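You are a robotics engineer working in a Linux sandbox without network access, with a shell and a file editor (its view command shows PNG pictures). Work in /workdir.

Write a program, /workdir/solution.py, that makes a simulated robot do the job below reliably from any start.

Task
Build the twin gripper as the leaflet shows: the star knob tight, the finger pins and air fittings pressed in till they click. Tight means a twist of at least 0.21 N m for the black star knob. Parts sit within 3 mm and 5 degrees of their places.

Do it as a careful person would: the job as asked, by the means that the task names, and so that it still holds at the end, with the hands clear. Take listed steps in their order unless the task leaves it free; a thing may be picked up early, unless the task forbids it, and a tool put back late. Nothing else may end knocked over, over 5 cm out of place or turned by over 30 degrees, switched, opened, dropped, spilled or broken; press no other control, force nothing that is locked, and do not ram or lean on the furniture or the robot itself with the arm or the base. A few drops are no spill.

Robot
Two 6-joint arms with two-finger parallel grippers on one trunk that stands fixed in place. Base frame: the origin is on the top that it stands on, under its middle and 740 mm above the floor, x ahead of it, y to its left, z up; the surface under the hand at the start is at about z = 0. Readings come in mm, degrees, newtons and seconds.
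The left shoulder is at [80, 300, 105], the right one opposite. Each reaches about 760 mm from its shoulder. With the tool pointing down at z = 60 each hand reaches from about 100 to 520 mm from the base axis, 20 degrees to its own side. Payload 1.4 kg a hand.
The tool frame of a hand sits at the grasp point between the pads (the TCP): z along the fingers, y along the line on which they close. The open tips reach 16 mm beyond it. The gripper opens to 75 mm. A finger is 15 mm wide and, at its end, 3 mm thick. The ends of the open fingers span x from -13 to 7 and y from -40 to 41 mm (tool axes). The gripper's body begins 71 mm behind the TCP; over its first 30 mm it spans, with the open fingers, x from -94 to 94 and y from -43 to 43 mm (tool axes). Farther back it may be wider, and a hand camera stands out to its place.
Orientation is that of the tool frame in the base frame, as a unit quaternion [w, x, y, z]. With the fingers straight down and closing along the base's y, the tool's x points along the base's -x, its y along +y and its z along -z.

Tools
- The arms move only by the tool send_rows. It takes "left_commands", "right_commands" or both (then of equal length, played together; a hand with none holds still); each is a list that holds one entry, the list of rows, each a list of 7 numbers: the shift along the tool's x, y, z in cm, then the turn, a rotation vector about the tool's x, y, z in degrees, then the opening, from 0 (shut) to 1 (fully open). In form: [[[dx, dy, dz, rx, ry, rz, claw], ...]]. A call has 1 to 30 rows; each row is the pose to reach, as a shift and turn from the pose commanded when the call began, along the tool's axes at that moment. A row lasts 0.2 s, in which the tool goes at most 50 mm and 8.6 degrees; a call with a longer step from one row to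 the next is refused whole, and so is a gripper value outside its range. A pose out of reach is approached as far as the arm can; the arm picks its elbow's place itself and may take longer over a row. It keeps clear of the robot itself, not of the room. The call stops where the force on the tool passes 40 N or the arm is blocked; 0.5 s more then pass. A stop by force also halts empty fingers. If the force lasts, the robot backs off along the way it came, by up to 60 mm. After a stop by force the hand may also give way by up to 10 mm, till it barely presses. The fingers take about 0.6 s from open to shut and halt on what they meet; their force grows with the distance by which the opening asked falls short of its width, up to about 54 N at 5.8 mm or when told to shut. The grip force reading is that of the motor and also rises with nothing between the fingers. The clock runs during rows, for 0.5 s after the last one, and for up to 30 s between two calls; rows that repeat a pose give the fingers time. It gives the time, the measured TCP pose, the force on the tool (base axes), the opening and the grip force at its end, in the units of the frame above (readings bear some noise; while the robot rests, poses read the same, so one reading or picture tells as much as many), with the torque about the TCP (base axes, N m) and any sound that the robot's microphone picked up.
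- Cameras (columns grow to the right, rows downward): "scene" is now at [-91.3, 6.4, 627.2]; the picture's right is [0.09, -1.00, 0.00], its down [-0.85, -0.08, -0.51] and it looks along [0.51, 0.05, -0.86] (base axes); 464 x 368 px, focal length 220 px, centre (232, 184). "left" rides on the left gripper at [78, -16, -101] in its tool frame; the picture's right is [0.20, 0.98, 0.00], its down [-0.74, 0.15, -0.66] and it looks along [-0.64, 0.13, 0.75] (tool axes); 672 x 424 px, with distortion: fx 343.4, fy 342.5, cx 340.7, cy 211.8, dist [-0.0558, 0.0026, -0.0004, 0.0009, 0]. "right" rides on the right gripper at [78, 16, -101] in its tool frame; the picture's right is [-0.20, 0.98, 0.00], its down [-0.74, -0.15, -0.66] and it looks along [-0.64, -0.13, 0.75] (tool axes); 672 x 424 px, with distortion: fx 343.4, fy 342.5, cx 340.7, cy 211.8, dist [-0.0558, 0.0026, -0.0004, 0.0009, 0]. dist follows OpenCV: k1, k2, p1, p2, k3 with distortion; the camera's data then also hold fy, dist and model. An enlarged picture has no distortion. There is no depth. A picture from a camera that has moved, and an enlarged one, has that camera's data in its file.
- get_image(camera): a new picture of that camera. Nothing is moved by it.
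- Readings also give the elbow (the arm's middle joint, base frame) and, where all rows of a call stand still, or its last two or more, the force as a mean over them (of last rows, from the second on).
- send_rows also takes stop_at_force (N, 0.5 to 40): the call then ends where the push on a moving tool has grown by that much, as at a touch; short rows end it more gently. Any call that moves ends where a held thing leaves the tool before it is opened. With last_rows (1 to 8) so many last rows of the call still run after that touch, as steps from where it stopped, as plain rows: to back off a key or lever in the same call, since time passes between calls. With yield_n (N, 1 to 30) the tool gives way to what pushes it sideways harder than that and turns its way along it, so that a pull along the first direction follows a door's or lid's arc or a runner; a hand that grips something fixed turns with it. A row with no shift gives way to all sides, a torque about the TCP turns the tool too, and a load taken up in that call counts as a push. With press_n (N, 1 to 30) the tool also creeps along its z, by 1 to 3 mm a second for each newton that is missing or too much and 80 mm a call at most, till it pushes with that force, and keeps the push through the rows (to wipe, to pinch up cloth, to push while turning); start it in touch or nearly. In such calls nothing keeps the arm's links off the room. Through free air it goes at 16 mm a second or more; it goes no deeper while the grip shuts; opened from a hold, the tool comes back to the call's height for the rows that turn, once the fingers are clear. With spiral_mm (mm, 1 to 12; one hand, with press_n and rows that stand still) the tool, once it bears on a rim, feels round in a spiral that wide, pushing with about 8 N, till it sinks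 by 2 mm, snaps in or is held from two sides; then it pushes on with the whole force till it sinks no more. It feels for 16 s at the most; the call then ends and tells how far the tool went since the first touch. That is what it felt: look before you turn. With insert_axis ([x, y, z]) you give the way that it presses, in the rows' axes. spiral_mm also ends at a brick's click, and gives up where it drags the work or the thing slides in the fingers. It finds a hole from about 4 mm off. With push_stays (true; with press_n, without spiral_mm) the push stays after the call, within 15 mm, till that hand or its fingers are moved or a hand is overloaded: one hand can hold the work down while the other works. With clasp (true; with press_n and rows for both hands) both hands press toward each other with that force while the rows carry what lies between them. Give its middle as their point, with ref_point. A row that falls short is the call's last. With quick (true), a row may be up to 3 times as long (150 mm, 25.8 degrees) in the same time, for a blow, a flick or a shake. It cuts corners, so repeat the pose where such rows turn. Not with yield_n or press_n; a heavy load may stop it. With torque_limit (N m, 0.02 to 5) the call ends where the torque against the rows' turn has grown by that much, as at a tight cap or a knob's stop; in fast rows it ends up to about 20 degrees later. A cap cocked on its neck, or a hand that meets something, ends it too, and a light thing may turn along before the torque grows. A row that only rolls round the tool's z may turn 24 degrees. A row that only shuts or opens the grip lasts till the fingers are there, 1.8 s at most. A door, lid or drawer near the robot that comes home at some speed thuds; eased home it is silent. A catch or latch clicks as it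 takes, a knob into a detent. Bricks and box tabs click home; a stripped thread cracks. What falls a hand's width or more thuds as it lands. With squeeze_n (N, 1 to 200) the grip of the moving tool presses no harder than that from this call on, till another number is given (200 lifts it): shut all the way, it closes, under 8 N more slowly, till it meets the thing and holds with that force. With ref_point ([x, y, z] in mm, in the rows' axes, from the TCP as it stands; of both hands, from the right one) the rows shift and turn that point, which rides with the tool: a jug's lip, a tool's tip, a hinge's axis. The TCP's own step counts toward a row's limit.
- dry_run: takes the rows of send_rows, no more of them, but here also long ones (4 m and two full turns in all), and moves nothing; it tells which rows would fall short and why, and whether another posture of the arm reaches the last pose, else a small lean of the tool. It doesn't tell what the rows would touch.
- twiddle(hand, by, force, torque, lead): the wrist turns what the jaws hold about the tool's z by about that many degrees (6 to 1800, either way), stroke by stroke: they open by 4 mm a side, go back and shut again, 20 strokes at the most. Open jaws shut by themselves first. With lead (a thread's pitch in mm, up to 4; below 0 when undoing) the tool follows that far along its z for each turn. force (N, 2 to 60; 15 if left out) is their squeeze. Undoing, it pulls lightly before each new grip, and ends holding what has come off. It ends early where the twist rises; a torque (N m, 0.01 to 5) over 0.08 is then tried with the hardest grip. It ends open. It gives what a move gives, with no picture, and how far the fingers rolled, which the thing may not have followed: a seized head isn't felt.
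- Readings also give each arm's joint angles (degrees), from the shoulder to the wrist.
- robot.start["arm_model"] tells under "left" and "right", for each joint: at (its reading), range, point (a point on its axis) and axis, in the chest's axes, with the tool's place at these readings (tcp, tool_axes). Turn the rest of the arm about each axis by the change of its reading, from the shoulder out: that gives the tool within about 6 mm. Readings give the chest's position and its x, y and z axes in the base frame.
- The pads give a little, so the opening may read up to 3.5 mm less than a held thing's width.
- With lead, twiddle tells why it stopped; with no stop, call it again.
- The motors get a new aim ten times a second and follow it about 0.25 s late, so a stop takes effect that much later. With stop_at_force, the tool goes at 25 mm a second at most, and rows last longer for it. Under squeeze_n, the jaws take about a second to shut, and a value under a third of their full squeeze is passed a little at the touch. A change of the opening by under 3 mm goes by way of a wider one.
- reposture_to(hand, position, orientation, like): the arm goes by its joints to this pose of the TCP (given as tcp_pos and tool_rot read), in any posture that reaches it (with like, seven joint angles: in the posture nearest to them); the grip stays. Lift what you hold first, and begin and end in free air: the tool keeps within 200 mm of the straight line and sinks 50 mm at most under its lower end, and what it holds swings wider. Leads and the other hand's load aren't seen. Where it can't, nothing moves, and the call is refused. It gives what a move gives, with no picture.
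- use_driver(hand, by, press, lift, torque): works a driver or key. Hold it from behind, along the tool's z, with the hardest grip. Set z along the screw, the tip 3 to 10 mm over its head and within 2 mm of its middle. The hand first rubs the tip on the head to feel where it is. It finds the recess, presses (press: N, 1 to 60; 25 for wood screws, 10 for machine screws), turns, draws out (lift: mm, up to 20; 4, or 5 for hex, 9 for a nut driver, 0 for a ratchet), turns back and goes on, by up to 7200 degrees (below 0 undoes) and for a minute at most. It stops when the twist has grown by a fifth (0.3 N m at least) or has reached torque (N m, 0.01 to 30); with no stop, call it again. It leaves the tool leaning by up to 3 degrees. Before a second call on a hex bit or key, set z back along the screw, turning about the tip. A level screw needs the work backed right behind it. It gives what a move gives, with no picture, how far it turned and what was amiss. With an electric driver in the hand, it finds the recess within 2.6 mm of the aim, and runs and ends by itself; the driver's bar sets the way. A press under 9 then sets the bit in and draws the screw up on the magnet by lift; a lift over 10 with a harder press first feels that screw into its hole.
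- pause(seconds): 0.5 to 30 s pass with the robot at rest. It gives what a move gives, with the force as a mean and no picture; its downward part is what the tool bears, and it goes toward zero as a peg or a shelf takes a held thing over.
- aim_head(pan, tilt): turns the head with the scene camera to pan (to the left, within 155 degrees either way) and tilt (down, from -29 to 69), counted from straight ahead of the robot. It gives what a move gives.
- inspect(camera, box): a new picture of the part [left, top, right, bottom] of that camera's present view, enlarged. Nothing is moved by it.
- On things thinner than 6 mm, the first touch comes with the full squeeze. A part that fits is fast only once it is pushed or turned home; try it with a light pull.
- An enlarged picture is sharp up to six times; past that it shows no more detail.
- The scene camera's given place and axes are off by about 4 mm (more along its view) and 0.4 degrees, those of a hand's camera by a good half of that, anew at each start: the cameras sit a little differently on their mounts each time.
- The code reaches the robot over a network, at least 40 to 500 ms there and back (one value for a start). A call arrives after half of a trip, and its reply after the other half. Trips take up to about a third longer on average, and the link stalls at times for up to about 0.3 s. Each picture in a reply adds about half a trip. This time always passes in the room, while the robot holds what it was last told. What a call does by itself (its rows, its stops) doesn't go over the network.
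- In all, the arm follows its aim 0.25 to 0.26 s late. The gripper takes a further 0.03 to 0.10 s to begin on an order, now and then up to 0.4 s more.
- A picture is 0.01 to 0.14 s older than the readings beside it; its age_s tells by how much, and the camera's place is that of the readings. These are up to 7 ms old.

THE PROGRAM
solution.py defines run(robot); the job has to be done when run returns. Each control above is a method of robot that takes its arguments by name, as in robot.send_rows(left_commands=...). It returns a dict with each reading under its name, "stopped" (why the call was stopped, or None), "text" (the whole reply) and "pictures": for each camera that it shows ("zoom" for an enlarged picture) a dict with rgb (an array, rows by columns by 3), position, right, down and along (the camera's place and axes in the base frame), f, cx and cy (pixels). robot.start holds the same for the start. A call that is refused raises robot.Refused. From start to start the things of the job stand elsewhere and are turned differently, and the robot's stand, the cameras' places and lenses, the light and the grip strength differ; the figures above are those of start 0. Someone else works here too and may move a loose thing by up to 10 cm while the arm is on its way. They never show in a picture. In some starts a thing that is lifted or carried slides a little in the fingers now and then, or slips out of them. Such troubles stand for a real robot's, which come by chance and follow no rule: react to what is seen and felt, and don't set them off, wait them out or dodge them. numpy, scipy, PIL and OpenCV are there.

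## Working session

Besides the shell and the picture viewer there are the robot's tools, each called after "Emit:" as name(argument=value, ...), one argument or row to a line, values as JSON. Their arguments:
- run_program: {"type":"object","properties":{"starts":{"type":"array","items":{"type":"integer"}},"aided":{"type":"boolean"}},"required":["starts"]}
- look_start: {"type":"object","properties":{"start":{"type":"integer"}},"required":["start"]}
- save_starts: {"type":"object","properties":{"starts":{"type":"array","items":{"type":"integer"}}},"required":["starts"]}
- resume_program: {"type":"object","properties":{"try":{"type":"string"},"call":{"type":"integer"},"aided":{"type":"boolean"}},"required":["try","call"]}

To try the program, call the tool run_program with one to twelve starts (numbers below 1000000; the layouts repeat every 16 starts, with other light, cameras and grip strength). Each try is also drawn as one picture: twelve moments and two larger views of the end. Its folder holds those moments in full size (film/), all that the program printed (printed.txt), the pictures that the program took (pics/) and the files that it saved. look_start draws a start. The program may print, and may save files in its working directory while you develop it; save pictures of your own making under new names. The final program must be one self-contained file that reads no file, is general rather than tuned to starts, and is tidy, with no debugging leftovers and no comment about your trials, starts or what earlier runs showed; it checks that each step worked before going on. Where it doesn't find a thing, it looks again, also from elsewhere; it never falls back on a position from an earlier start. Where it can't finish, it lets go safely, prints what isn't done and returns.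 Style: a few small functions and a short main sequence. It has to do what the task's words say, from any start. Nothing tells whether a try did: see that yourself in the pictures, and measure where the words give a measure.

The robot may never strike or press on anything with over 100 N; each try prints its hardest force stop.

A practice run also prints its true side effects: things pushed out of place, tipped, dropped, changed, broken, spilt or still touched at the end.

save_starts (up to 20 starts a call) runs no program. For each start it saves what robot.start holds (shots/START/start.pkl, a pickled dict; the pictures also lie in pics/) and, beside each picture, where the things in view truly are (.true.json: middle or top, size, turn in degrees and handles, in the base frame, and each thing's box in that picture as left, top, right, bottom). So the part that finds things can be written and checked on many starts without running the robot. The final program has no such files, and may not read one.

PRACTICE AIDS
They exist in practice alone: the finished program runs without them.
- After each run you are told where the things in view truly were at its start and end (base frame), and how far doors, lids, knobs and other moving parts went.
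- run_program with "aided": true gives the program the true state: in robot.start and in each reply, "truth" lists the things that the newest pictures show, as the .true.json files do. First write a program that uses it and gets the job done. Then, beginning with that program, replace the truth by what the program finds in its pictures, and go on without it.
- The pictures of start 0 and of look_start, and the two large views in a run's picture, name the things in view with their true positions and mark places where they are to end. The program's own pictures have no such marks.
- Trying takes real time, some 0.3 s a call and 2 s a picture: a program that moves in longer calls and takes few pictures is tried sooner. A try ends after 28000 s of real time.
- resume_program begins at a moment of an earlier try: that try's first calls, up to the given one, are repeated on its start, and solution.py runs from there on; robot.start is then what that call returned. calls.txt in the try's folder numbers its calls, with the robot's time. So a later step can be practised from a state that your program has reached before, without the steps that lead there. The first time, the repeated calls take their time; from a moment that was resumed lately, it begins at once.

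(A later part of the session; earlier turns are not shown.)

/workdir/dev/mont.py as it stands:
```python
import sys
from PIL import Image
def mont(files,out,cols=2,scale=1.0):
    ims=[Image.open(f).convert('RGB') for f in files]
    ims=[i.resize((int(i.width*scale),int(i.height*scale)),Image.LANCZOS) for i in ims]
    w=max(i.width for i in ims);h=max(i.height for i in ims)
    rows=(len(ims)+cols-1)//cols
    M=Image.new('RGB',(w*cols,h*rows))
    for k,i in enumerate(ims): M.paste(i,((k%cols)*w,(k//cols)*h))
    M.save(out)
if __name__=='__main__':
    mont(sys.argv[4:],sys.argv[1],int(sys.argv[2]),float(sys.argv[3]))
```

View /workdir/pics/a.png

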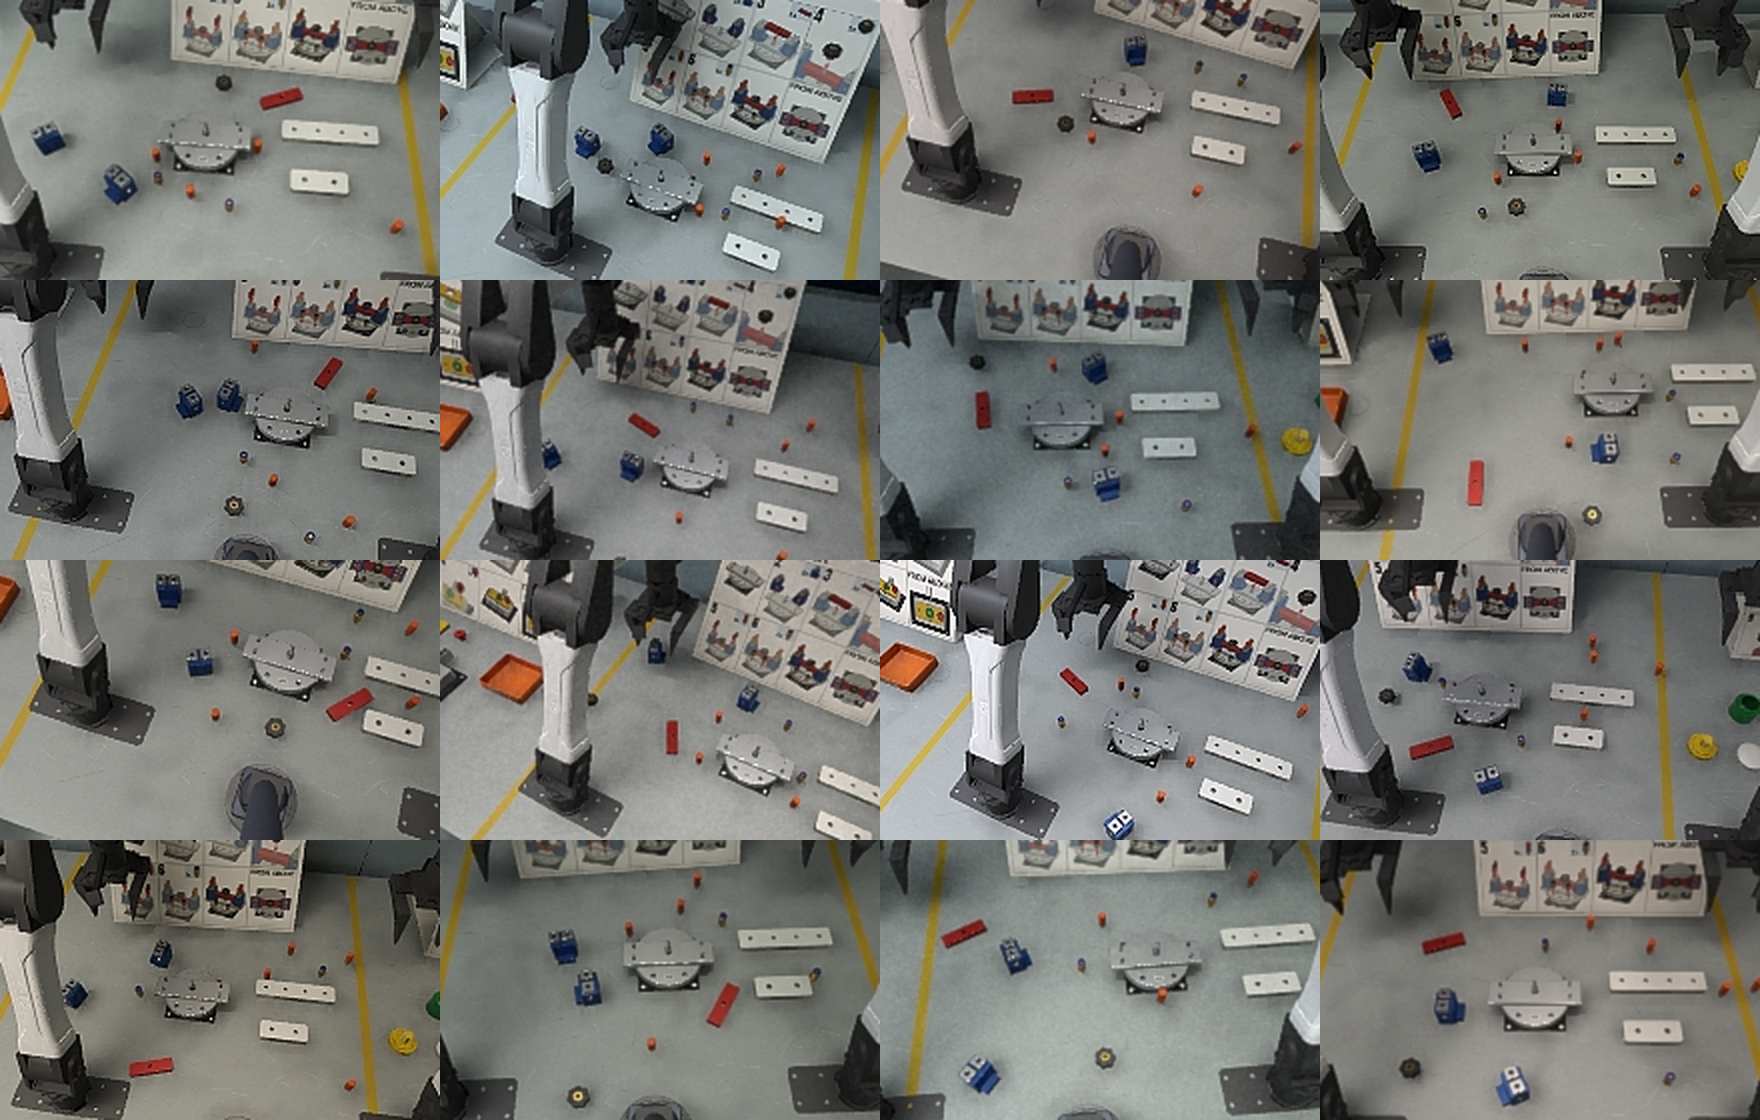

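```bash
cd /workdir
cat > solution.py <<'E'
import numpy as np, pickle, time, os
from scipy.spatial.transform import Rotation as Rot
def quat(q): return Rot.from_quat([q[1],q[2],q[3],q[0]])
def run(robot):
    print(os.getcwd(), os.listdir('.'), [m for m in dir(robot) if not m.startswith('_')])
    s=robot.start
    def show(r,tag):
        R=quat(r['left_tool_rot'])
        print(tag,r['time_s'],r['left_tcp_pos'],np.round((R*Rot.from_rotvec([0,np.pi,0]).inv()).as_rotvec(degrees=True),2),r['left_wrist_force'],r['left_joint angles'],r['stopped'],list(r['pictures']))
    show(s,'start')
    t=time.time()
    r=robot.send_rows(left_commands=[[[0,0,0,0,0,0,1]]]); show(r,'still'); print(r['text']); print(time.time()-t)
    r=robot.send_rows(left_commands=[[[1*k,-2*k,-0.5*k,0,0,0,1] for k in range(1,11)]]); show(r,'move'); print(r['text']); print(time.time()-t)
    r=robot.pause(seconds=1); show(r,'pause')
    for ax in range(3):
        for sg in (1,-1):
            for k in range(8):
                row=[0,0,0,0,0,0,1]; row[ax]=0.1*sg
                r=robot.send_rows(left_commands=[[row]]); show(r,f'{ax} {sg}')
    print(time.time()-t)
    r=robot.get_image(camera='left'); print(r['text'])
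    r=robot.dry_run(left_commands=[[[-30,0,0,0,0,0,1]]]); print(r['text'], r.keys())
    print(time.time()-t)
E
```

```text
(no output)
```

Emit:
run_program(
  starts=[0],
)

```text
start 0: the program ran to its end; ended at 61 s after 53 calls; force stops 0; side effects: none; picture: runs/003_start0/film.png
truly, at the start (base frame, mm): blue gripper unit middle [265.0, 334.0, 25.0], turned 36.0 degrees; blue gripper unit middle [186.0, 198.0, 25.0], turned 143.0 degrees; red clamp bar middle [389.0, -52.0, 6.0], turned -66.0 degrees; orange finger pin middle [185.0, 84.0, 19.0], turned 2.0 degrees; orange finger pin middle [155.0, -224.0, 19.0], turned -74.0 degrees; black star knob middle [409.0, 53.0, 10.0], turned -87.0 degrees; green lens middle [320.0, -425.0, 19.0], turned -90.0 degrees; yellow lamp unit middle [235.0, -340.0, 19.0], turned -90.0 degrees; red lamp unit middle [325.0, -510.0, 19.0], turned -90.0 degrees; leaflet middle [550.0, -56.0, 133.0], turned -93.0 degrees; black terminal base middle [230.0, -510.0, 15.0], turned -90.0 degrees; leaflet middle [549.0, -630.0, 133.0], turned -90.0 degrees; scrap tray middle [235.0, 630.0, 14.0], turned -90.0 degrees
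truly, at the end (base frame, mm): blue gripper unit middle [265.0, 334.0, 25.0], turned 36.0 degrees; blue gripper unit middle [186.0, 198.0, 25.0], turned 143.0 degrees; red clamp bar middle [389.0, -52.0, 6.0], turned -66.0 degrees; orange finger pin middle [244.0, 148.0, 19.0], turned -99.0 degrees; orange finger pin middle [185.0, 84.0, 19.0], turned 2.0 degrees; orange finger pin middle [275.0, -15.0, 19.0], turned -94.0 degrees; orange finger pin middle [155.0, -224.0, 19.0], turned -74.0 degrees; black star knob middle [409.0, 53.0, 10.0], turned -87.0 degrees; green lens middle [320.0, -425.0, 19.0], turned -90.0 degrees; yellow lamp unit middle [235.0, -340.0, 19.0], turned -90.0 degrees; red lamp unit middle [325.0, -510.0, 19.0], turned -90.0 degrees; leaflet middle [550.0, -56.0, 133.0], turned -93.0 degrees; black terminal base middle [230.0, -510.0, 15.0], turned -90.0 degrees; leaflet middle [549.0, -630.0, 133.0], turned -90.0 degrees
-0.11] [-0.5, 1.0, -1.1] [33.1, 17.4, 0.0, 76.7, 87.2, 88.6, 33.0] None []
1 -1 40.6 [299.9, 108.7, 160.7] [-0.46  1.83 -0.11] [-0.2, 1.2, -0.1] [33.3, 17.4, 0.0, 76.7, 87.1, 88.6, 33.2] None []
1 -1 41.8 [299.2, 107.6, 161.1] [-0.46  1.72 -0.11] [2.1, 0.0, 2.1] [33.5, 17.4, 0.0, 76.7, 87.2, 88.6, 33.4] None []
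2 1 42.9 [299.8, 107.7, 160.1] [-0.46  1.95 -0.11] [-0.1, 1.1, -1.1] [33.5, 17.5, 0.0, 76.6, 87.2, 88.6, 33.4] None []
2 1 44.0 [300.6, 107.0, 160.0] [-0.57  1.72 -0.11] [0.6, -0.3, 1.1] [33.5, 17.5, 0.0, 76.6, 87.0, 88.6, 33.3] None []
2 1 45.3 [300.5, 106.9, 160.1] [-0.46  1.72 -0.11] [0.5, -0.6, -0.9] [33.5, 17.6, 0.0, 76.6, 87.0, 88.6, 33.4] None []
2 1 46.4 [300.0, 107.1, 158.3] [-0.46  1.83 -0.11] [0.7, 0.2, 0.4] [33.5, 17.5, 0.0, 77.1, 86.7, 88.6, 33.4] None []
2 1 47.5 [299.7, 107.6, 155.5] [-0.34  2.06 -0.11] [1.3, -0.3, 0.4] [33.5, 17.5, 0.0, 77.7, 86.2, 88.6, 33.4] None []
2 1 48.6 [300.1, 107.4, 154.1] [-0.34  1.95 -0.11] [0.0, -0.3, 0.6] [33.5, 17.5, 0.0, 78.0, 85.9, 88.6, 33.4] None []
2 1 49.8 [300.1, 107.4, 154.1] [-0.34  1.95 -0.11] [0.0, 0.2, 0.8] [33.5, 17.5, 0.0, 78.0, 85.9, 88.6, 33.4] None []
2 1 50.9 [299.7, 107.6, 152.1] [-0.34  2.06 -0.11] [0.6, -0.5, 0.9] [33.5, 17.5, 0.0, 78.5, 85.5, 88.6, 33.4] None []
2 -1 52.0 [299.8, 107.7, 152.1] [-0.34  2.06 -0.11] [-0.1, -0.4, -0.5] [33.5, 17.5, 0.0, 78.5, 85.6, 88.6, 33.4] None []
2 -1 53.2 [300.1, 107.9, 153.1] [-0.34  1.95 -0.  ] [1.2, -0.1, 1.0] [33.4, 17.5, 0.0, 78.3, 85.7, 88.6, 33.3] None []
2 -1 54.4 [299.7, 107.5, 153.2] [-0.34  2.06 -0.11] [-0.2, 0.7, -0.8] [33.5, 17.5, 0.0, 78.3, 85.8, 88.6, 33.4] None []
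2 -1 55.5 [299.5, 107.5, 154.6] [-0.34  1.95 -0.11] [0.1, 0.0, -1.4] [33.5, 17.5, 0.0, 78.0, 86.0, 88.6, 33.4] None []
2 -1 56.7 [300.3, 107.5, 156.6] [-0.46  1.83 -0.11] [0.1, 0.4, 0.3] [33.5, 17.5, 0.0, 77.4, 86.4, 88.6, 33.4] None []
2 -1 57.8 [300.3, 107.5, 156.7] [-0.46  1.83 -0.11] [-0.3, 0.6, 0.2] [33.5, 17.5, 0.0, 77.4, 86.4, 88.6, 33.4] None []
2 -1 58.9 [300.3, 107.4, 158.7] [-0.46  1.83 -0.11] [0.4, -0.7, -0.5] [33.4, 17.5, 0.0, 76.9, 86.8, 88.6, 33.4] None []
2 -1 60.0 [300.6, 107.0, 160.5] [-0.57  1.72 -0.11] [-0.2, 0.5, -0.5] [33.5, 17.6, 0.0, 76.4, 87.2, 88.6, 33.4] None []
55.876463413238525
taken
left hand would fall short: row 1 (row 1: joint 4 at its end (1 is at the shoulder); short by 288.0 mm and 0.0 degrees; no clear posture reaches the last pose from here) dict_keys(['stopped', 'text', 'left hand would fall short', 'pictures'])
57.927589893341064
```

```bash
cd /workdir; d=$(ls -d runs/* | tail -1); cat $d/printed.txt | cut -c1-220; ls $d/pics | head -20; ls $d/pics | wc -l
```

```text
/workdir/runs/003_start0 ['.link', 'solution.py', 'printed.txt', 'pics'] ['Refused', 'start']
start 0.0 [393.3, 296.8, 111.6] [-0.23  2.18  0.11] [-0.2, -0.1, 0.0] [0.4, 25.7, 0.0, 76.5, 80.1, 89.8, 0.5] None ['scene', 'right', 'left']
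still 0.9 [393.3, 296.5, 111.7] [-0.23  2.18 -0.  ] [0.1, 0.8, 0.4] [0.4, 25.7, 0.0, 76.4, 80.1, 89.8, 0.5] None []
time_s: 0.9
left_tcp_pos: [393.3, 296.5, 111.7]
left_tool_rot: [-0.019, 0.0, 1.0, -0.002]
left_wrist_force: [0.1, 0.8, 0.4]
left_mean force: [0.15, -0.05, -0.26]
left_torque: [-0.02, -0.01, -0.03]
left_grip_width: 75.1
left_finger_force: 0.1
left_joint angles: [0.4, 25.7, 0.0, 76.4, 80.1, 89.8, 0.5]
left_elbow: [194.0, 298.9, 343.1]
right_tcp_pos: [396.7, -296.8, 118.5]
right_tool_rot: [-0.018, -0.001, 1.0, 0.002]
right_wrist_force: [-0.7, -0.5, 0.5]
right_mean force: [0.28, 0.0, 0.19]
right_torque: [0.0, 0.0, 0.01]
right_grip_width: 75.1
right_finger_force: 0.0
right_joint angles: [0.4, 26.5, 0.0, 73.6, 82.0, 89.8, 0.3]
right_elbow: [198.0, -298.9, 340.9]
left joints allow a turn about the tool's z of: [120.0, -120.0]
chest position: [-0.3, 0.1, 105.0]
chest axes: [[1.0, 0.0, 0.0], [0.0, 1.0, 0.0], [0.0, 0.0, 1.0]]
head pan, tilt: [5.3, 59.1]
1.0593411922454834
move 3.8 [299.8, 108.2, 162.6] [-0.23  1.95 -0.  ] [-0.5, 0.3, -0.8] [33.5, 17.8, 0.0, 75.8, 88.0, 88.8, 33.4] None []
time_s: 3.8
left_tcp_pos: [299.8, 108.2, 162.6]
left_tool_rot: [-0.017, 0.0, 1.0, -0.002]
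left_wrist_force: [-0.5, 0.3, -0.8]
left_torque: [0.02, 0.0, 0.01]
left_grip_width: 75.1
left_finger_force: 0.0
left_joint angles: [33.5, 17.8, 0.0, 75.8, 88.0, 88.8, 33.4]
left_elbow: [144.1, 245.0, 355.9]
left hand out of reach, approached as far as the arm can: row 10 (row 10: joint 4 at its end (1 is at the shoulder); short by 12.0 mm and 0.0 degrees)
right_tcp_pos: [396.7, -296.8, 118.5]
right_tool_rot: [-0.018, -0.001, 1.0, 0.002]
right_wrist_force: [0.7, 0.8, -0.2]
right_torque: [0.0, -0.01, -0.03]
right_grip_width: 75.1
right_finger_force: 0.1
right_joint angles: [0.4, 26.5, 0.0, 73.6, 82.0, 89.8, 0.3]
right_elbow: [198.0, -298.9, 340.9]
left joints allow a turn about the tool's z of: [30.0, -80.0]
chest position: [-0.3, 0.1, 105.0]
chest axes: [[1.0, 0.0, 0.0], [0.0, 1.0, 0.0], [0.0, 0.0, 1.0]]
head pan, tilt: [5.3, 59.1]
3.171856164932251
pause 5.8 [299.9, 108.2, 162.7] [-0.23  1.95 -0.11] [-1.1, 1.2, -1.0] [33.5, 17.8, 0.0, 75.7, 88.0, 88.8, 33.4] None []
0 1 6.9 [299.3, 107.2, 162.7] [-0.23  1.83 -0.  ] [0.2, 0.9, 1.0] [33.6, 17.7, 0.0, 75.8, 87.9, 88.8, 33.6] None []
0 1 8.0 [298.9, 107.2, 162.5] [-0.23  1.95 -0.  ] [1.7, -0.9, 0.4] [33.7, 17.7, 0.0, 75.9, 87.9, 88.8, 33.7] None []
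0 1 9.2 [297.3, 106.4, 160.0] [-0.34  2.06 -0.  ] [3.2, -0.7, 0.8] [33.8, 17.5, 0.0, 76.7, 87.4, 88.6, 33.8] None []
0 1 10.2 [295.8, 106.9, 159.8] [-0.23  2.18 -0.  ] [-0.2, -0.5, 0.4] [33.9, 17.2, 0.0, 77.2, 87.4, 88.6, 33.9] None []
0 1 11.4 [294.7, 106.4, 159.9] [-0.11  2.29 -0.  ] [1.2, 0.1, 0.7] [34.1, 17.1, 0.0, 77.3, 87.4, 88.6, 34.0] None []
0 1 12.7 [294.6, 107.4, 159.9] [-0.23  2.18  0.11] [3.5, -1.7, 1.9] [34.0, 16.9, 0.0, 77.6, 87.3, 88.6, 34.0] None []
0 1 13.8 [293.0, 107.9, 159.5] [-0.11  2.18 -0.  ] [0.1, 1.1, -0.9] [34.1, 16.6, 0.0, 78.0, 87.2, 88.6, 34.1] None []
0 1 14.9 [292.9, 107.7, 159.5] [-0.23  2.29 -0.  ] [0.8, -0.2, 0.4] [34.1, 16.6, 0.0, 78.0, 87.2, 88.6, 34.1] None []
0 -1 16.0 [292.8, 107.7, 159.5] [-0.23  2.29 -0.11] [0.7, 0.3, 0.0] [34.1, 16.6, 0.0, 78.0, 87.2, 88.6, 34.1] None []
0 -1 17.1 [293.7, 108.7, 159.6] [-0.11  2.29  0.23] [-2.0, 1.7, -1.0] [33.9, 16.7, 0.0, 77.9, 87.2, 88.6, 34.0] None []
0 -1 18.2 [293.3, 107.9, 159.8] [-0.23  2.18 -0.  ] [0.3, 0.2, 0.2] [34.1, 16.7, 0.0, 78.0, 87.2, 88.6, 34.1] None []
0 -1 19.5 [293.8, 108.2, 160.0] [-0.23  2.18  0.11] [-0.5, 0.7, -0.9] [33.9, 16.7, 0.0, 77.8, 87.2, 88.6, 34.0] None []
0 -1 20.6 [295.4, 107.4, 161.1] [-0.34  2.06  0.11] [-1.1, -0.4, -1.1] [33.9, 16.8, 0.0, 77.4, 87.2, 88.6, 34.0] None []
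0 -1 21.7 [295.1, 107.2, 160.3] [-0.34  2.06 -0.  ] [0.4, 0.0, -0.9] [34.0, 16.9, 0.0, 77.4, 87.2, 88.6, 34.0] None []
0 -1 22.8 [295.5, 107.4, 160.1] [-0.34  2.06  0.11] [-1.0, -0.8, -0.4] [33.9, 17.0, 0.0, 77.4, 87.2, 88.6, 33.9] None []
0 -1 23.9 [297.3, 108.4, 160.0] [-0.34  1.95  0.11] [-0.5, 0.9, -0.2] [33.6, 17.1, 0.0, 77.2, 87.2, 88.6, 33.7] None []
1 1 25.0 [297.3, 108.3, 160.1] [-0.34  1.95  0.11] [-1.4, 0.4, -0.4] [33.6, 17.1, 0.0, 77.2, 87.2, 88.6, 33.7] None []
1 1 26.1 [297.9, 109.3, 160.3] [-0.34  1.95  0.11] [-0.3, 0.2, -0.8] [33.4, 17.1, 0.0, 77.1, 87.2, 88.6, 33.4] None []
1 1 27.2 [297.9, 109.3, 160.3] [-0.46  1.95  0.11] [-1.2, 0.0, -0.1] [33.4, 17.1, 0.0, 77.1, 87.2, 88.6, 33.4] None []
1 1 28.4 [298.8, 110.1, 160.2] [-0.46  1.95  0.11] [0.1, -0.3, -0.7] [33.2, 17.1, 0.0, 77.2, 87.2, 88.6, 33.3] None []
1 1 29.5 [298.8, 110.1, 160.2] [-0.46  1.95  0.11] [0.2, -0.5, 0.8] [33.2, 17.1, 0.0, 77.2, 87.2, 88.6, 33.3] None []
1 1 30.6 [298.9, 111.3, 160.1] [-0.34  1.95  0.11] [1.9, -1.6, 1.3] [33.0, 17.1, 0.0, 77.3, 87.1, 88.6, 33.1] None []
1 1 31.7 [299.2, 112.4, 159.3] [-0.34  2.06 -0.  ] [0.7, -1.5, 1.5] [32.9, 17.1, 0.0, 77.5, 87.1, 88.6, 32.9] None []
1 1 32.8 [299.5, 113.1, 159.1] [-0.23  2.18 -0.  ] [0.4, 0.5, 0.5] [32.7, 17.1, 0.0, 77.5, 87.1, 88.6, 32.7] None []
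1 -1 33.9 [299.4, 113.0, 159.1] [-0.34  2.18 -0.  ] [0.1, -0.7, 0.6] [32.8, 17.1, 0.0, 77.5, 87.1, 88.6, 32.7] None []
1 -1 35.0 [299.1, 112.6, 159.1] [-0.23  2.18 -0.11] [0.3, -0.1, 0.4] [32.9, 17.1, 0.0, 77.5, 87.1, 88.6, 32.8] None []
1 -1 36.1 [299.4, 111.7, 159.8] [-0.34  1.95 -0.11] [0.2, 1.1, -0.8] [32.9, 17.1, 0.0, 77.3, 87.1, 88.6, 32.8] None []
1 -1 37.3 [299.7, 111.2, 160.6] [-0.34  1.95 -0.23] [-0.5, 0.5, -0.4] [33.0, 17.1, 0.0, 77.1, 87.2, 88.6, 32.8] None []
1 -1 38.4 [299.9, 110.9, 160.6] [-0.34  1.95 -0.23] [-0.8, 0.4, -0.3] [33.0, 17.2, 0.0, 77.0, 87.2, 88.6, 32.9] None []
1 -1 39.5 [300.6, 109.5, 160.4] [-0.46  1.83 -0.11] [-0.5, 1.0, -1.1] [33.1, 17.4, 0.0, 76.7, 87.2, 88.6, 33.0] None []
1 -1 40.6 [299.9, 108.7, 160.7] [-0.46  1.83 -0.11] [-0.2, 1.2, -0.1] [33.3, 17.4, 0.0, 76.7, 87.1, 88.6, 33.2] None []
1 -1 41.8 [299.2, 107.6, 161.1] [-0.46  1.72 -0.11] [2.1, 0.0, 2.1] [33.5, 17.4, 0.0, 76.7, 87.2, 88.6, 33.4] None []
2 1 42.9 [299.8, 107.7, 160.1] [-0.46  1.95 -0.11] [-0.1, 1.1, -1.1] [33.5, 17.5, 0.0, 76.6, 87.2, 88.6, 33.4] None []
2 1 44.0 [300.6, 107.0, 160.0] [-0.57  1.72 -0.11] [0.6, -0.3, 1.1] [33.5, 17.5, 0.0, 76.6, 87.0, 88.6, 33.3] None []
2 1 45.3 [300.5, 106.9, 160.1] [-0.46  1.72 -0.11] [0.5, -0.6, -0.9] [33.5, 17.6, 0.0, 76.6, 87.0, 88.6, 33.4] None []
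2 1 46.4 [300.0, 107.1, 158.3] [-0.46  1.83 -0.11] [0.7, 0.2, 0.4] [33.5, 17.5, 0.0, 77.1, 86.7, 88.6, 33.4] None []
2 1 47.5 [299.7, 107.6, 155.5] [-0.34  2.06 -0.11] [1.3, -0.3, 0.4] [33.5, 17.5, 0.0, 77.7, 86.2, 88.6, 33.4] None []
2 1 48.6 [300.1, 107.4, 154.1] [-0.34  1.95 -0.11] [0.0, -0.3, 0.6] [33.5, 17.5, 0.0, 78.0, 85.9, 88.6, 33.4] None []
2 1 49.8 [300.1, 107.4, 154.1] [-0.34  1.95 -0.11] [0.0, 0.2, 0.8] [33.5, 17.5, 0.0, 78.0, 85.9, 88.6, 33.4] None []
2 1 50.9 [299.7, 107.6, 152.1] [-0.34  2.06 -0.11] [0.6, -0.5, 0.9] [33.5, 17.5, 0.0, 78.5, 85.5, 88.6, 33.4] None []
2 -1 52.0 [299.8, 107.7, 152.1] [-0.34  2.06 -0.11] [-0.1, -0.4, -0.5] [33.5, 17.5, 0.0, 78.5, 85.6, 88.6, 33.4] None []
2 -1 53.2 [300.1, 107.9, 153.1] [-0.34  1.95 -0.  ] [1.2, -0.1, 1.0] [33.4, 17.5, 0.0, 78.3, 85.7, 88.6, 33.3] None []
2 -1 54.4 [299.7, 107.5, 153.2] [-0.34  2.06 -0.11] [-0.2, 0.7, -0.8] [33.5, 17.5, 0.0, 78.3, 85.8, 88.6, 33.4] None []
2 -1 55.5 [299.5, 107.5, 154.6] [-0.34  1.95 -0.11] [0.1, 0.0, -1.4] [33.5, 17.5, 0.0, 78.0, 86.0, 88.6, 33.4] None []
2 -1 56.7 [300.3, 107.5, 156.6] [-0.46  1.83 -0.11] [0.1, 0.4, 0.3] [33.5, 17.5, 0.0, 77.4, 86.4, 88.6, 33.4] None []
2 -1 57.8 [300.3, 107.5, 156.7] [-0.46  1.83 -0.11] [-0.3, 0.6, 0.2] [33.5, 17.5, 0.0, 77.4, 86.4, 88.6, 33.4] None []
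2 -1 58.9 [300.3, 107.4, 158.7] [-0.46  1.83 -0.11] [0.4, -0.7, -0.5] [33.4, 17.5, 0.0, 76.9, 86.8, 88.6, 33.4] None []
2 -1 60.0 [300.6, 107.0, 160.5] [-0.57  1.72 -0.11] [-0.2, 0.5, -0.5] [33.5, 17.6, 0.0, 76.4, 87.2, 88.6, 33.4] None []
55.876463413238525
taken
left hand would fall short: row 1 (row 1: joint 4 at its end (1 is at the shoulder); short by 288.0 mm and 0.0 degrees; no clear posture reaches the last pose from here) dict_keys(['stopped', 'text', 'left hand would fal
57.927589893341064
000_left.json
000_left.png
000_right.json
000_right.png
000_scene.json
000_scene.png
062_left.json
062_left.png
8
```

```bash
cd /workdir
cat > dev/kin.py <<'E'
import numpy as np
from scipy.spatial.transform import Rotation as Rot
def rv(v): return Rot.from_rotvec(v).as_matrix()
def pose(R=None,p=(0,0,0)):
    T=np.eye(4); T[:3,3]=p
    if R is not None: T[:3,:3]=R
    return T
def inv(T): return pose(T[:3,:3].T,-T[:3,:3].T@T[:3,3])
def rx(a): return rv([np.radians(a),0,0])
def ry(a): return rv([0,np.radians(a),0])
def rz(a): return rv([0,0,np.radians(a)])
DOWN=ry(180)
USED=[0,1,3,4,5,6]
def read_pose(r,h):
    q=r[h+'_tool_rot']; return pose(Rot.from_quat([q[1],q[2],q[3],q[0]]).as_matrix(),r[h+'_tcp_pos'])
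def read_q(r,h): return np.radians(np.array(r[h+'_joint angles'])[USED])
class Chain:
    def __init__(s,start,h):
        m=start['arm_model'][h]
        s.q0=np.radians(np.array(m['at'])[USED]); s.lim=np.radians(np.array(m['range'])[USED])
        A=np.array(start['chest axes']).T; c=np.array(start['chest position'])
        s.pts=np.array(m['point'])[USED]@A.T+c; s.ax=np.array(m['axis'])[USED]@A.T
        s.ax/=np.linalg.norm(s.ax,axis=1)[:,None]
        s.T0=pose(Rot.from_matrix(A@np.array(m['tool_axes']).T).as_matrix(),A@m['tcp']+c)
    def fk(s,q,jac=False):
        T=np.eye(4); P=[];W=[]
        for p,a,d in zip(s.pts,s.ax,q-s.q0):
            P.append(T[:3,:3]@p+T[:3,3]);W.append(T[:3,:3]@a)
            R=rv(a*d); T=T@pose(R,p-R@p)
        T=T@s.T0
        if not jac: return T
        P=np.array(P);W=np.array(W)
        return T,np.vstack([np.cross(W,T[:3,3]-P).T,W.T]),P,W
    def ik(s,G,q=None):
        q=s.q0.copy() if q is None else q.copy()
        for i in range(60):
            T,J,_,_=s.fk(q,True)
            e=np.r_[G[:3,3]-T[:3,3],200*Rot.from_matrix(G[:3,:3]@T[:3,:3].T).as_rotvec()]
            if np.abs(e).max()<0.02: return q
            J[3:]*=200
            d=np.linalg.solve(J.T@J+25*np.eye(6),J.T@e)
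            q+=d*min(1,0.4/np.abs(d).max())
        return None
    def margin(s,q): return -1 if q is None else np.degrees(np.minimum(q-s.lim[:,0],s.lim[:,1]-q).min())
E
python3 - <<'E'
import sys; sys.path.insert(0,'dev')
from kin import *
import pickle,json
s=pickle.load(open('shots/0/start.pkl','rb'))
C=Chain(s,'left')
print(C.fk(np.radians([33.5,17.8,75.8,88.0,88.8,33.4])).round(3), '299.8 108.2 162.6')
print(C.fk(np.radians([34.1,16.6,78.0,87.2,88.6,34.1]))[:3,3].round(1), '292.8, 107.7, 159.5')
# reach table: max radius vs z and outward tilt
for tilt in (-20,0,10,20,30,45):
    out=[]
    for z in (10,30,60,100,130,160,200,250):
        ok=[r for r in range(60,700,10) if C.margin(C.ik(pose(ry(-tilt)@DOWN,[60+r,300,z])))>1]
        out.append((z,ok[0],ok[-1]) if ok else (z,None))
    print(tilt,out)
c=json.load(open('runs/002_start0/pics/006_zoom.json'))
def bp(c,u,v,z):
    d=np.array(c['along'])+np.array(c['right'])*(u-c['cx'])/c['f']+np.array(c['down'])*(v-c['cy'])/c['f']
    p=np.array(c['position']); return p+d*(z-p[2])/d[2]
for n,u,v,z in [('corner',252,318,4),('corner',527,337,4),('corner',545,102,6),('plate',188,186,35),('plate',601,217,35),('plate',605,121,35),('plate',205,92,35),('hole',316,251,23),('hole',459,262,23)]:
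    print(n,bp(c,u/1.6,v/1.6,z).round(1))
E
```

```text
[[-9.99000e-01  1.00000e-03 -3.50000e-02  2.99204e+02]
 [ 2.00000e-03  1.00000e+00 -2.00000e-03  1.08434e+02]
 [ 3.50000e-02 -2.00000e-03 -9.99000e-01  1.62206e+02]
 [ 0.00000e+00  0.00000e+00  0.00000e+00  1.00000e+00]] 299.8 108.2 162.6
[292.4 107.9 159.8] 292.8, 107.7, 159.5
-20 [(10, 60, 350), (30, 60, 340), (60, 60, 300), (100, 60, 240), (130, None), (160, None), (200, None), (250, None)]
0 [(10, 60, 460), (30, 60, 450), (60, 60, 440), (100, 60, 400), (130, 80, 370), (160, 140, 310), (200, None), (250, None)]
10 [(10, 60, 510), (30, 60, 500), (60, 60, 490), (100, 60, 470), (130, 70, 440), (160, 100, 410), (200, 170, 330), (250, None)]
20 [(10, 60, 550), (30, 60, 540), (60, 60, 530), (100, 60, 510), (130, 60, 500), (160, 80, 480), (200, 120, 440), (250, 220, 330)]
30 [(10, 60, 600), (30, 60, 590), (60, 60, 580), (100, 60, 560), (130, 60, 550), (160, 60, 530), (200, 90, 500), (250, 140, 450)]
45 [(10, 130, 660), (30, 130, 650), (60, 110, 650), (100, 70, 630), (130, 60, 620), (160, 60, 600), (200, 60, 580), (250, 80, 540)]
corner [230.7 117.5   4. ]
corner [232.2  19.9   4. ]
corner [331.1  21.1   6. ]
plate [264.4 142.2  35. ]
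plate [265.2  -2.6  35. ]
plate [305.2  -1.5  35. ]
plate [304.4 142.7  35. ]
hole [249.3  95.8  23. ]
hole [249.5  45.5  23. ]
```

```bash
cd /workdir; cat > dev/basic.py <<'E'
import pickle
class Arm:
    def __init__(s,robot,h):
        s.robot=robot;s.h=h;s.C=Chain(robot.start,h);s.r=robot.start;s.cmd=read_pose(s.r,h);s.claw=1.0
    def rows(s,Ts,**kw):
        rows=[]
        for T in Ts:
            D=inv(s.cmd)@T
            rows.append([*(D[:3,3]/10),*Rot.from_matrix(D[:3,:3]).as_rotvec(degrees=True),s.claw])
        s.r=s.robot.send_rows(**{s.h+'_commands':[[[float(x) for x in r] for r in rows]]},**kw)
        s.cmd=Ts[-1]
        if s.r['stopped'] or 'out of reach' in s.r['text']:
            s.cmd=read_pose(s.r,s.h)
        return s.r
    def goto(s,G,step=35,ang=7):
        qa=s.C.ik(s.cmd,read_q(s.r,s.h)); qb=s.C.ik(G,qa)
        n=1
        while True:
            Ts=[s.C.fk(qa+(qb-qa)*k/n) for k in range(n+1)]
            if all(np.linalg.norm((inv(a)@b)[:3,3])<step and Rot.from_matrix((inv(a)@b)[:3,:3]).magnitude()<np.radians(ang) for a,b in zip(Ts,Ts[1:])): break
            n+=1
        Ts=Ts[1:-1]+[G]
        for k in range(0,len(Ts),18): s.rows(Ts[k:k+18])
        return s.r
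LOG=[]
def snap(robot,A,cam,tag,box=None):
    r=robot.get_image(camera=cam) if box is None else robot.inspect(camera=cam,box=box)
    p=list(r['pictures'].values())[0]
    LOG.append(dict(tag=tag,cam=cam,pic=p,hand=A.h,cmd=A.cmd.copy(),read={k:v for k,v in A.r.items() if k not in('pictures','arm_model')},keys=list(r.keys()),truth=r.get('truth')))
    return p
def dump(robot):
    pickle.dump(dict(start=robot.start,log=LOG),open('log.pkl','wb'))
E
cat > dev/exp1.py <<'E'
def run(robot):
    F=np.array([282,69,35.])
    rng=np.random.default_rng(0)
    for h,by in (('left',300),('right',-300)):
        A=Arm(robot,h); home=A.cmd.copy()
        A.goto(pose(ry(-20)@DOWN,[300,by,200]))
        az=np.degrees(np.arctan2(F[1]-by,F[0]-60))
        poses=[]
        for yaw in (-100,-70,-40,-10,20,50,80,105):
            for rep in range(2):
                for tr in range(300):
                    tilt=rng.uniform(0,25); side=rng.uniform(-8,8)
                    R=rz(az)@ry(-tilt)@rx(side)@rz(yaw)@DOWN
                    d=R@np.array([-np.sin(np.radians(29)),0,np.cos(np.radians(29))])
                    cam=F+rng.uniform(-15,15,3)-d*rng.uniform(190,270)
                    G=pose(R,cam-R@[78,0,-101])
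                    if G[2,3]>105 and G[0,3]<380 and A.C.margin(A.C.ik(G))>2: poses.append(G);break
        for k,G in enumerate(poses):
            r=A.goto(G)
            snap(robot,A,h,f'{h}{k}')
            if k%4==1: snap(robot,A,h,f'{h}{k}z',[168,0,504,212])
            if k%4==0 : snap(robot,A,'scene',f'{h}{k}s',[150,70,300,189])
            if r['stopped']: print(r['stopped'])
        A.goto(pose(ry(-20)@DOWN,[300,by,200]))
        A.goto(pose(rz(np.sign(by)*40)@ry(-20)@DOWN,[270,by*1.5,200]))
    snap(robot,A,'scene','all',[0,0,464,368])
    snap(robot,A,'scene','fix',[180,160,257,221])
    dump(robot)
E
cat dev/kin.py dev/basic.py dev/exp1.py > solution.py
```

```text
(no output)
```

Emit:
run_program(
  starts=[0,16],
)

```text
start 0: the program ran to its end; ended at 107 s after 90 calls; force stops 0; side effects: none; picture: runs/004_start0/film.png
truly, at the start (base frame, mm): blue gripper unit middle [265.0, 334.0, 25.0], turned 36.0 degrees; blue gripper unit middle [186.0, 198.0, 25.0], turned 143.0 degrees; red clamp bar middle [389.0, -52.0, 6.0], turned -66.0 degrees; orange finger pin middle [185.0, 84.0, 19.0], turned 2.0 degrees; orange finger pin middle [155.0, -224.0, 19.0], turned -74.0 degrees; black star knob middle [409.0, 53.0, 10.0], turned -87.0 degrees; green lens middle [320.0, -425.0, 19.0], turned -90.0 degrees; yellow lamp unit middle [235.0, -340.0, 19.0], turned -90.0 degrees; red lamp unit middle [325.0, -510.0, 19.0], turned -90.0 degrees; leaflet middle [550.0, -56.0, 133.0], turned -93.0 degrees; black terminal base middle [230.0, -510.0, 15.0], turned -90.0 degrees; leaflet middle [549.0, -630.0, 133.0], turned -90.0 degrees; scrap tray middle [235.0, 630.0, 14.0], turned -90.0 degrees
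truly, at the end (base frame, mm): blue gripper unit middle [265.0, 334.0, 25.0], turned 36.0 degrees; blue gripper unit middle [186.0, 198.0, 25.0], turned 143.0 degrees; red clamp bar middle [389.0, -52.0, 6.0], turned -66.0 degrees; orange finger pin middle [244.0, 148.0, 19.0], turned -99.0 degrees; orange finger pin middle [185.0, 84.0, 19.0], turned 2.0 degrees; orange finger pin middle [275.0, -15.0, 19.0], turned -94.0 degrees; orange finger pin middle [155.0, -224.0, 19.0], turned -74.0 degrees; black star knob middle [409.0, 53.0, 10.0], turned -87.0 degrees; brass air fitting middle [169.0, 23.0, 15.0], turned -32.0 degrees; brass air fitting middle [206.0, 138.0, 15.0], turned 24.0 degrees; green lens middle [320.0, -425.0, 19.0], turned -90.0 degrees; white top cap middle [225.0, -425.0, 9.0], turned -90.0 degrees; black terminal base middle [230.0, -510.0, 15.0], turned -90.0 degrees; red lamp unit middle [325.0, -510.0, 19.0], turned -90.0 degrees; yellow lamp unit middle [235.0, -340.0, 19.0], turned -90.0 degrees; leaflet middle [549.0, -630.0, 133.0], turned -90.0 degrees

start 16: the program ran to its end; ended at 74 s after 90 calls; force stops 0; side effects: none; picture: runs/004_start16/film.png
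truly, at the start (base frame, mm): blue gripper unit middle [265.0, 334.0, 25.0], turned 36.0 degrees; blue gripper unit middle [186.0, 198.0, 25.0], turned 143.0 degrees; red clamp bar middle [389.0, -52.0, 6.0], turned -66.0 degrees; orange finger pin middle [244.0, 148.0, 19.0], turned -99.0 degrees; orange finger pin middle [185.0, 84.0, 19.0], turned 2.0 degrees; orange finger pin middle [155.0, -224.0, 19.0], turned -74.0 degrees; black star knob middle [409.0, 53.0, 10.0], turned -87.0 degrees; brass air fitting middle [169.0, 23.0, 15.0], turned -32.0 degrees; brass air fitting middle [206.0, 138.0, 15.0], turned 24.0 degrees; green lens middle [320.0, -425.0, 19.0], turned -90.0 degrees; yellow lamp unit middle [235.0, -340.0, 19.0], turned -90.0 degrees; red lamp unit middle [325.0, -510.0, 19.0], turned -90.0 degrees; leaflet middle [550.0, -56.0, 133.0], turned -93.0 degrees; black terminal base middle [230.0, -510.0, 15.0], turned -90.0 degrees; leaflet middle [549.0, -630.0, 133.0], turned -90.0 degrees; scrap tray middle [235.0, 630.0, 14.0], turned -90.0 degrees
truly, at the end (base frame, mm): blue gripper unit middle [265.0, 334.0, 25.0], turned 36.0 degrees; blue gripper unit middle [186.0, 198.0, 25.0], turned 143.0 degrees; red clamp bar middle [389.0, -52.0, 6.0], turned -66.0 degrees; orange finger pin middle [244.0, 148.0, 19.0], turned -99.0 degrees; orange finger pin middle [185.0, 84.0, 19.0], turned 2.0 degrees; orange finger pin middle [275.0, -15.0, 19.0], turned -94.0 degrees; orange finger pin middle [155.0, -224.0, 19.0], turned -74.0 degrees; black star knob middle [409.0, 53.0, 10.0], turned -87.0 degrees; brass air fitting middle [169.0, 23.0, 15.0], turned -32.0 degrees; brass air fitting middle [206.0, 138.0, 15.0], turned 24.0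 degrees; green lens middle [320.0, -425.0, 19.0], turned -90.0 degrees; white top cap middle [225.0, -425.0, 9.0], turned -90.0 degrees; black terminal base middle [230.0, -510.0, 15.0], turned -90.0 degrees; red lamp unit middle [325.0, -510.0, 19.0], turned -90.0 degrees; yellow lamp unit middle [235.0, -340.0, 19.0], turned -90.0 degrees; leaflet middle [549.0, -630.0, 133.0], turned -90.0 degrees
```

```bash
cd /workdir; ls runs; ls -la runs/*start16 | head
```

```text
002_start0
003_start0
004_start0
004_start16
total 41912
drwxr-xr-x 4 agent agent     4096 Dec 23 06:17 .
drwxr-xr-x 6 agent agent     4096 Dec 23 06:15 ..
-rw-r--r-- 1 agent agent     1747 Jan  1  1970 calls.txt
drwxr-xr-x 2 agent agent     4096 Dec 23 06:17 film
-rw-r--r-- 1 agent agent  1274950 Jan  1  1970 film.png
-rw-r--r-- 1 agent agent 41610054 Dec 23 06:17 log.pkl
drwxr-xr-x 2 agent agent     4096 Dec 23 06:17 pics
-rw-r--r-- 1 agent agent        0 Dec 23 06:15 printed.txt
-rw-r--r-- 1 agent agent     4812 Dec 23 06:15 solution.py
```

```bash
cd /workdir; df -h . | tail -1; python3 - <<'E'
import pickle,numpy as np
from PIL import Image
L=pickle.load(open('runs/004_start0/log.pkl','rb'))['log']
print([l['tag'] for l in L]); print(L[0]['keys'],{k:v for k,v in L[0]['pic'].items() if k!='rgb'})
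d={l['tag']:l for l in L}
M=Image.new('RGB',(672*2,424*3))
for k,t in enumerate(['left0','left1z','left6','left9z','left13','right5z']):
    M.paste(Image.fromarray(d[t]['pic']['rgb']),((k%2)*672,(k//2)*424))
M.save('pics/a.png')
M=Image.new('RGB',(464*3,368*2))
for k,t in enumerate(['left0s','left4s','left8s','left12s','right4s','all']):
    M.paste(Image.fromarray(d[t]['pic']['rgb']),((k%3)*464,(k//3)*368))
M.save('pics/b.png')
E
```

```text
/dev/vda        252G  1.5G   80G   2% /
['left0', 'left0s', 'left1', 'left1z', 'left2', 'left3', 'left4', 'left4s', 'left5', 'left5z', 'left6', 'left7', 'left8', 'left8s', 'left9', 'left9z', 'left10', 'left11', 'left12', 'left12s', 'left13', 'left13z', 'left14', 'left15', 'right0', 'right0s', 'right1', 'right1z', 'right2', 'right3', 'right4', 'right4s', 'right5', 'right5z', 'right6', 'right7', 'right8', 'right8s', 'right9', 'right9z', 'right10', 'right11', 'right12', 'right12s', 'right13', 'right13z', 'right14', 'right15', 'all', 'fix']
['stopped', 'text', 'taken', 'pictures'] {'position': array([332.1, 193.5, 260.6]), 'right': array([ 0.691 , -0.6698,  0.2715]), 'down': array([-0.6292, -0.3727,  0.6821]), 'along': array([-0.3557, -0.6422, -0.6791]), 'f': 343.4, 'cx': 340.7, 'cy': 211.8, 'fy': 342.5, 'dist': array([-0.0558,  0.0026, -0.0004,  0.0009,  0.    ]), 'model': 'radial', 'age_s': 0.049}
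```

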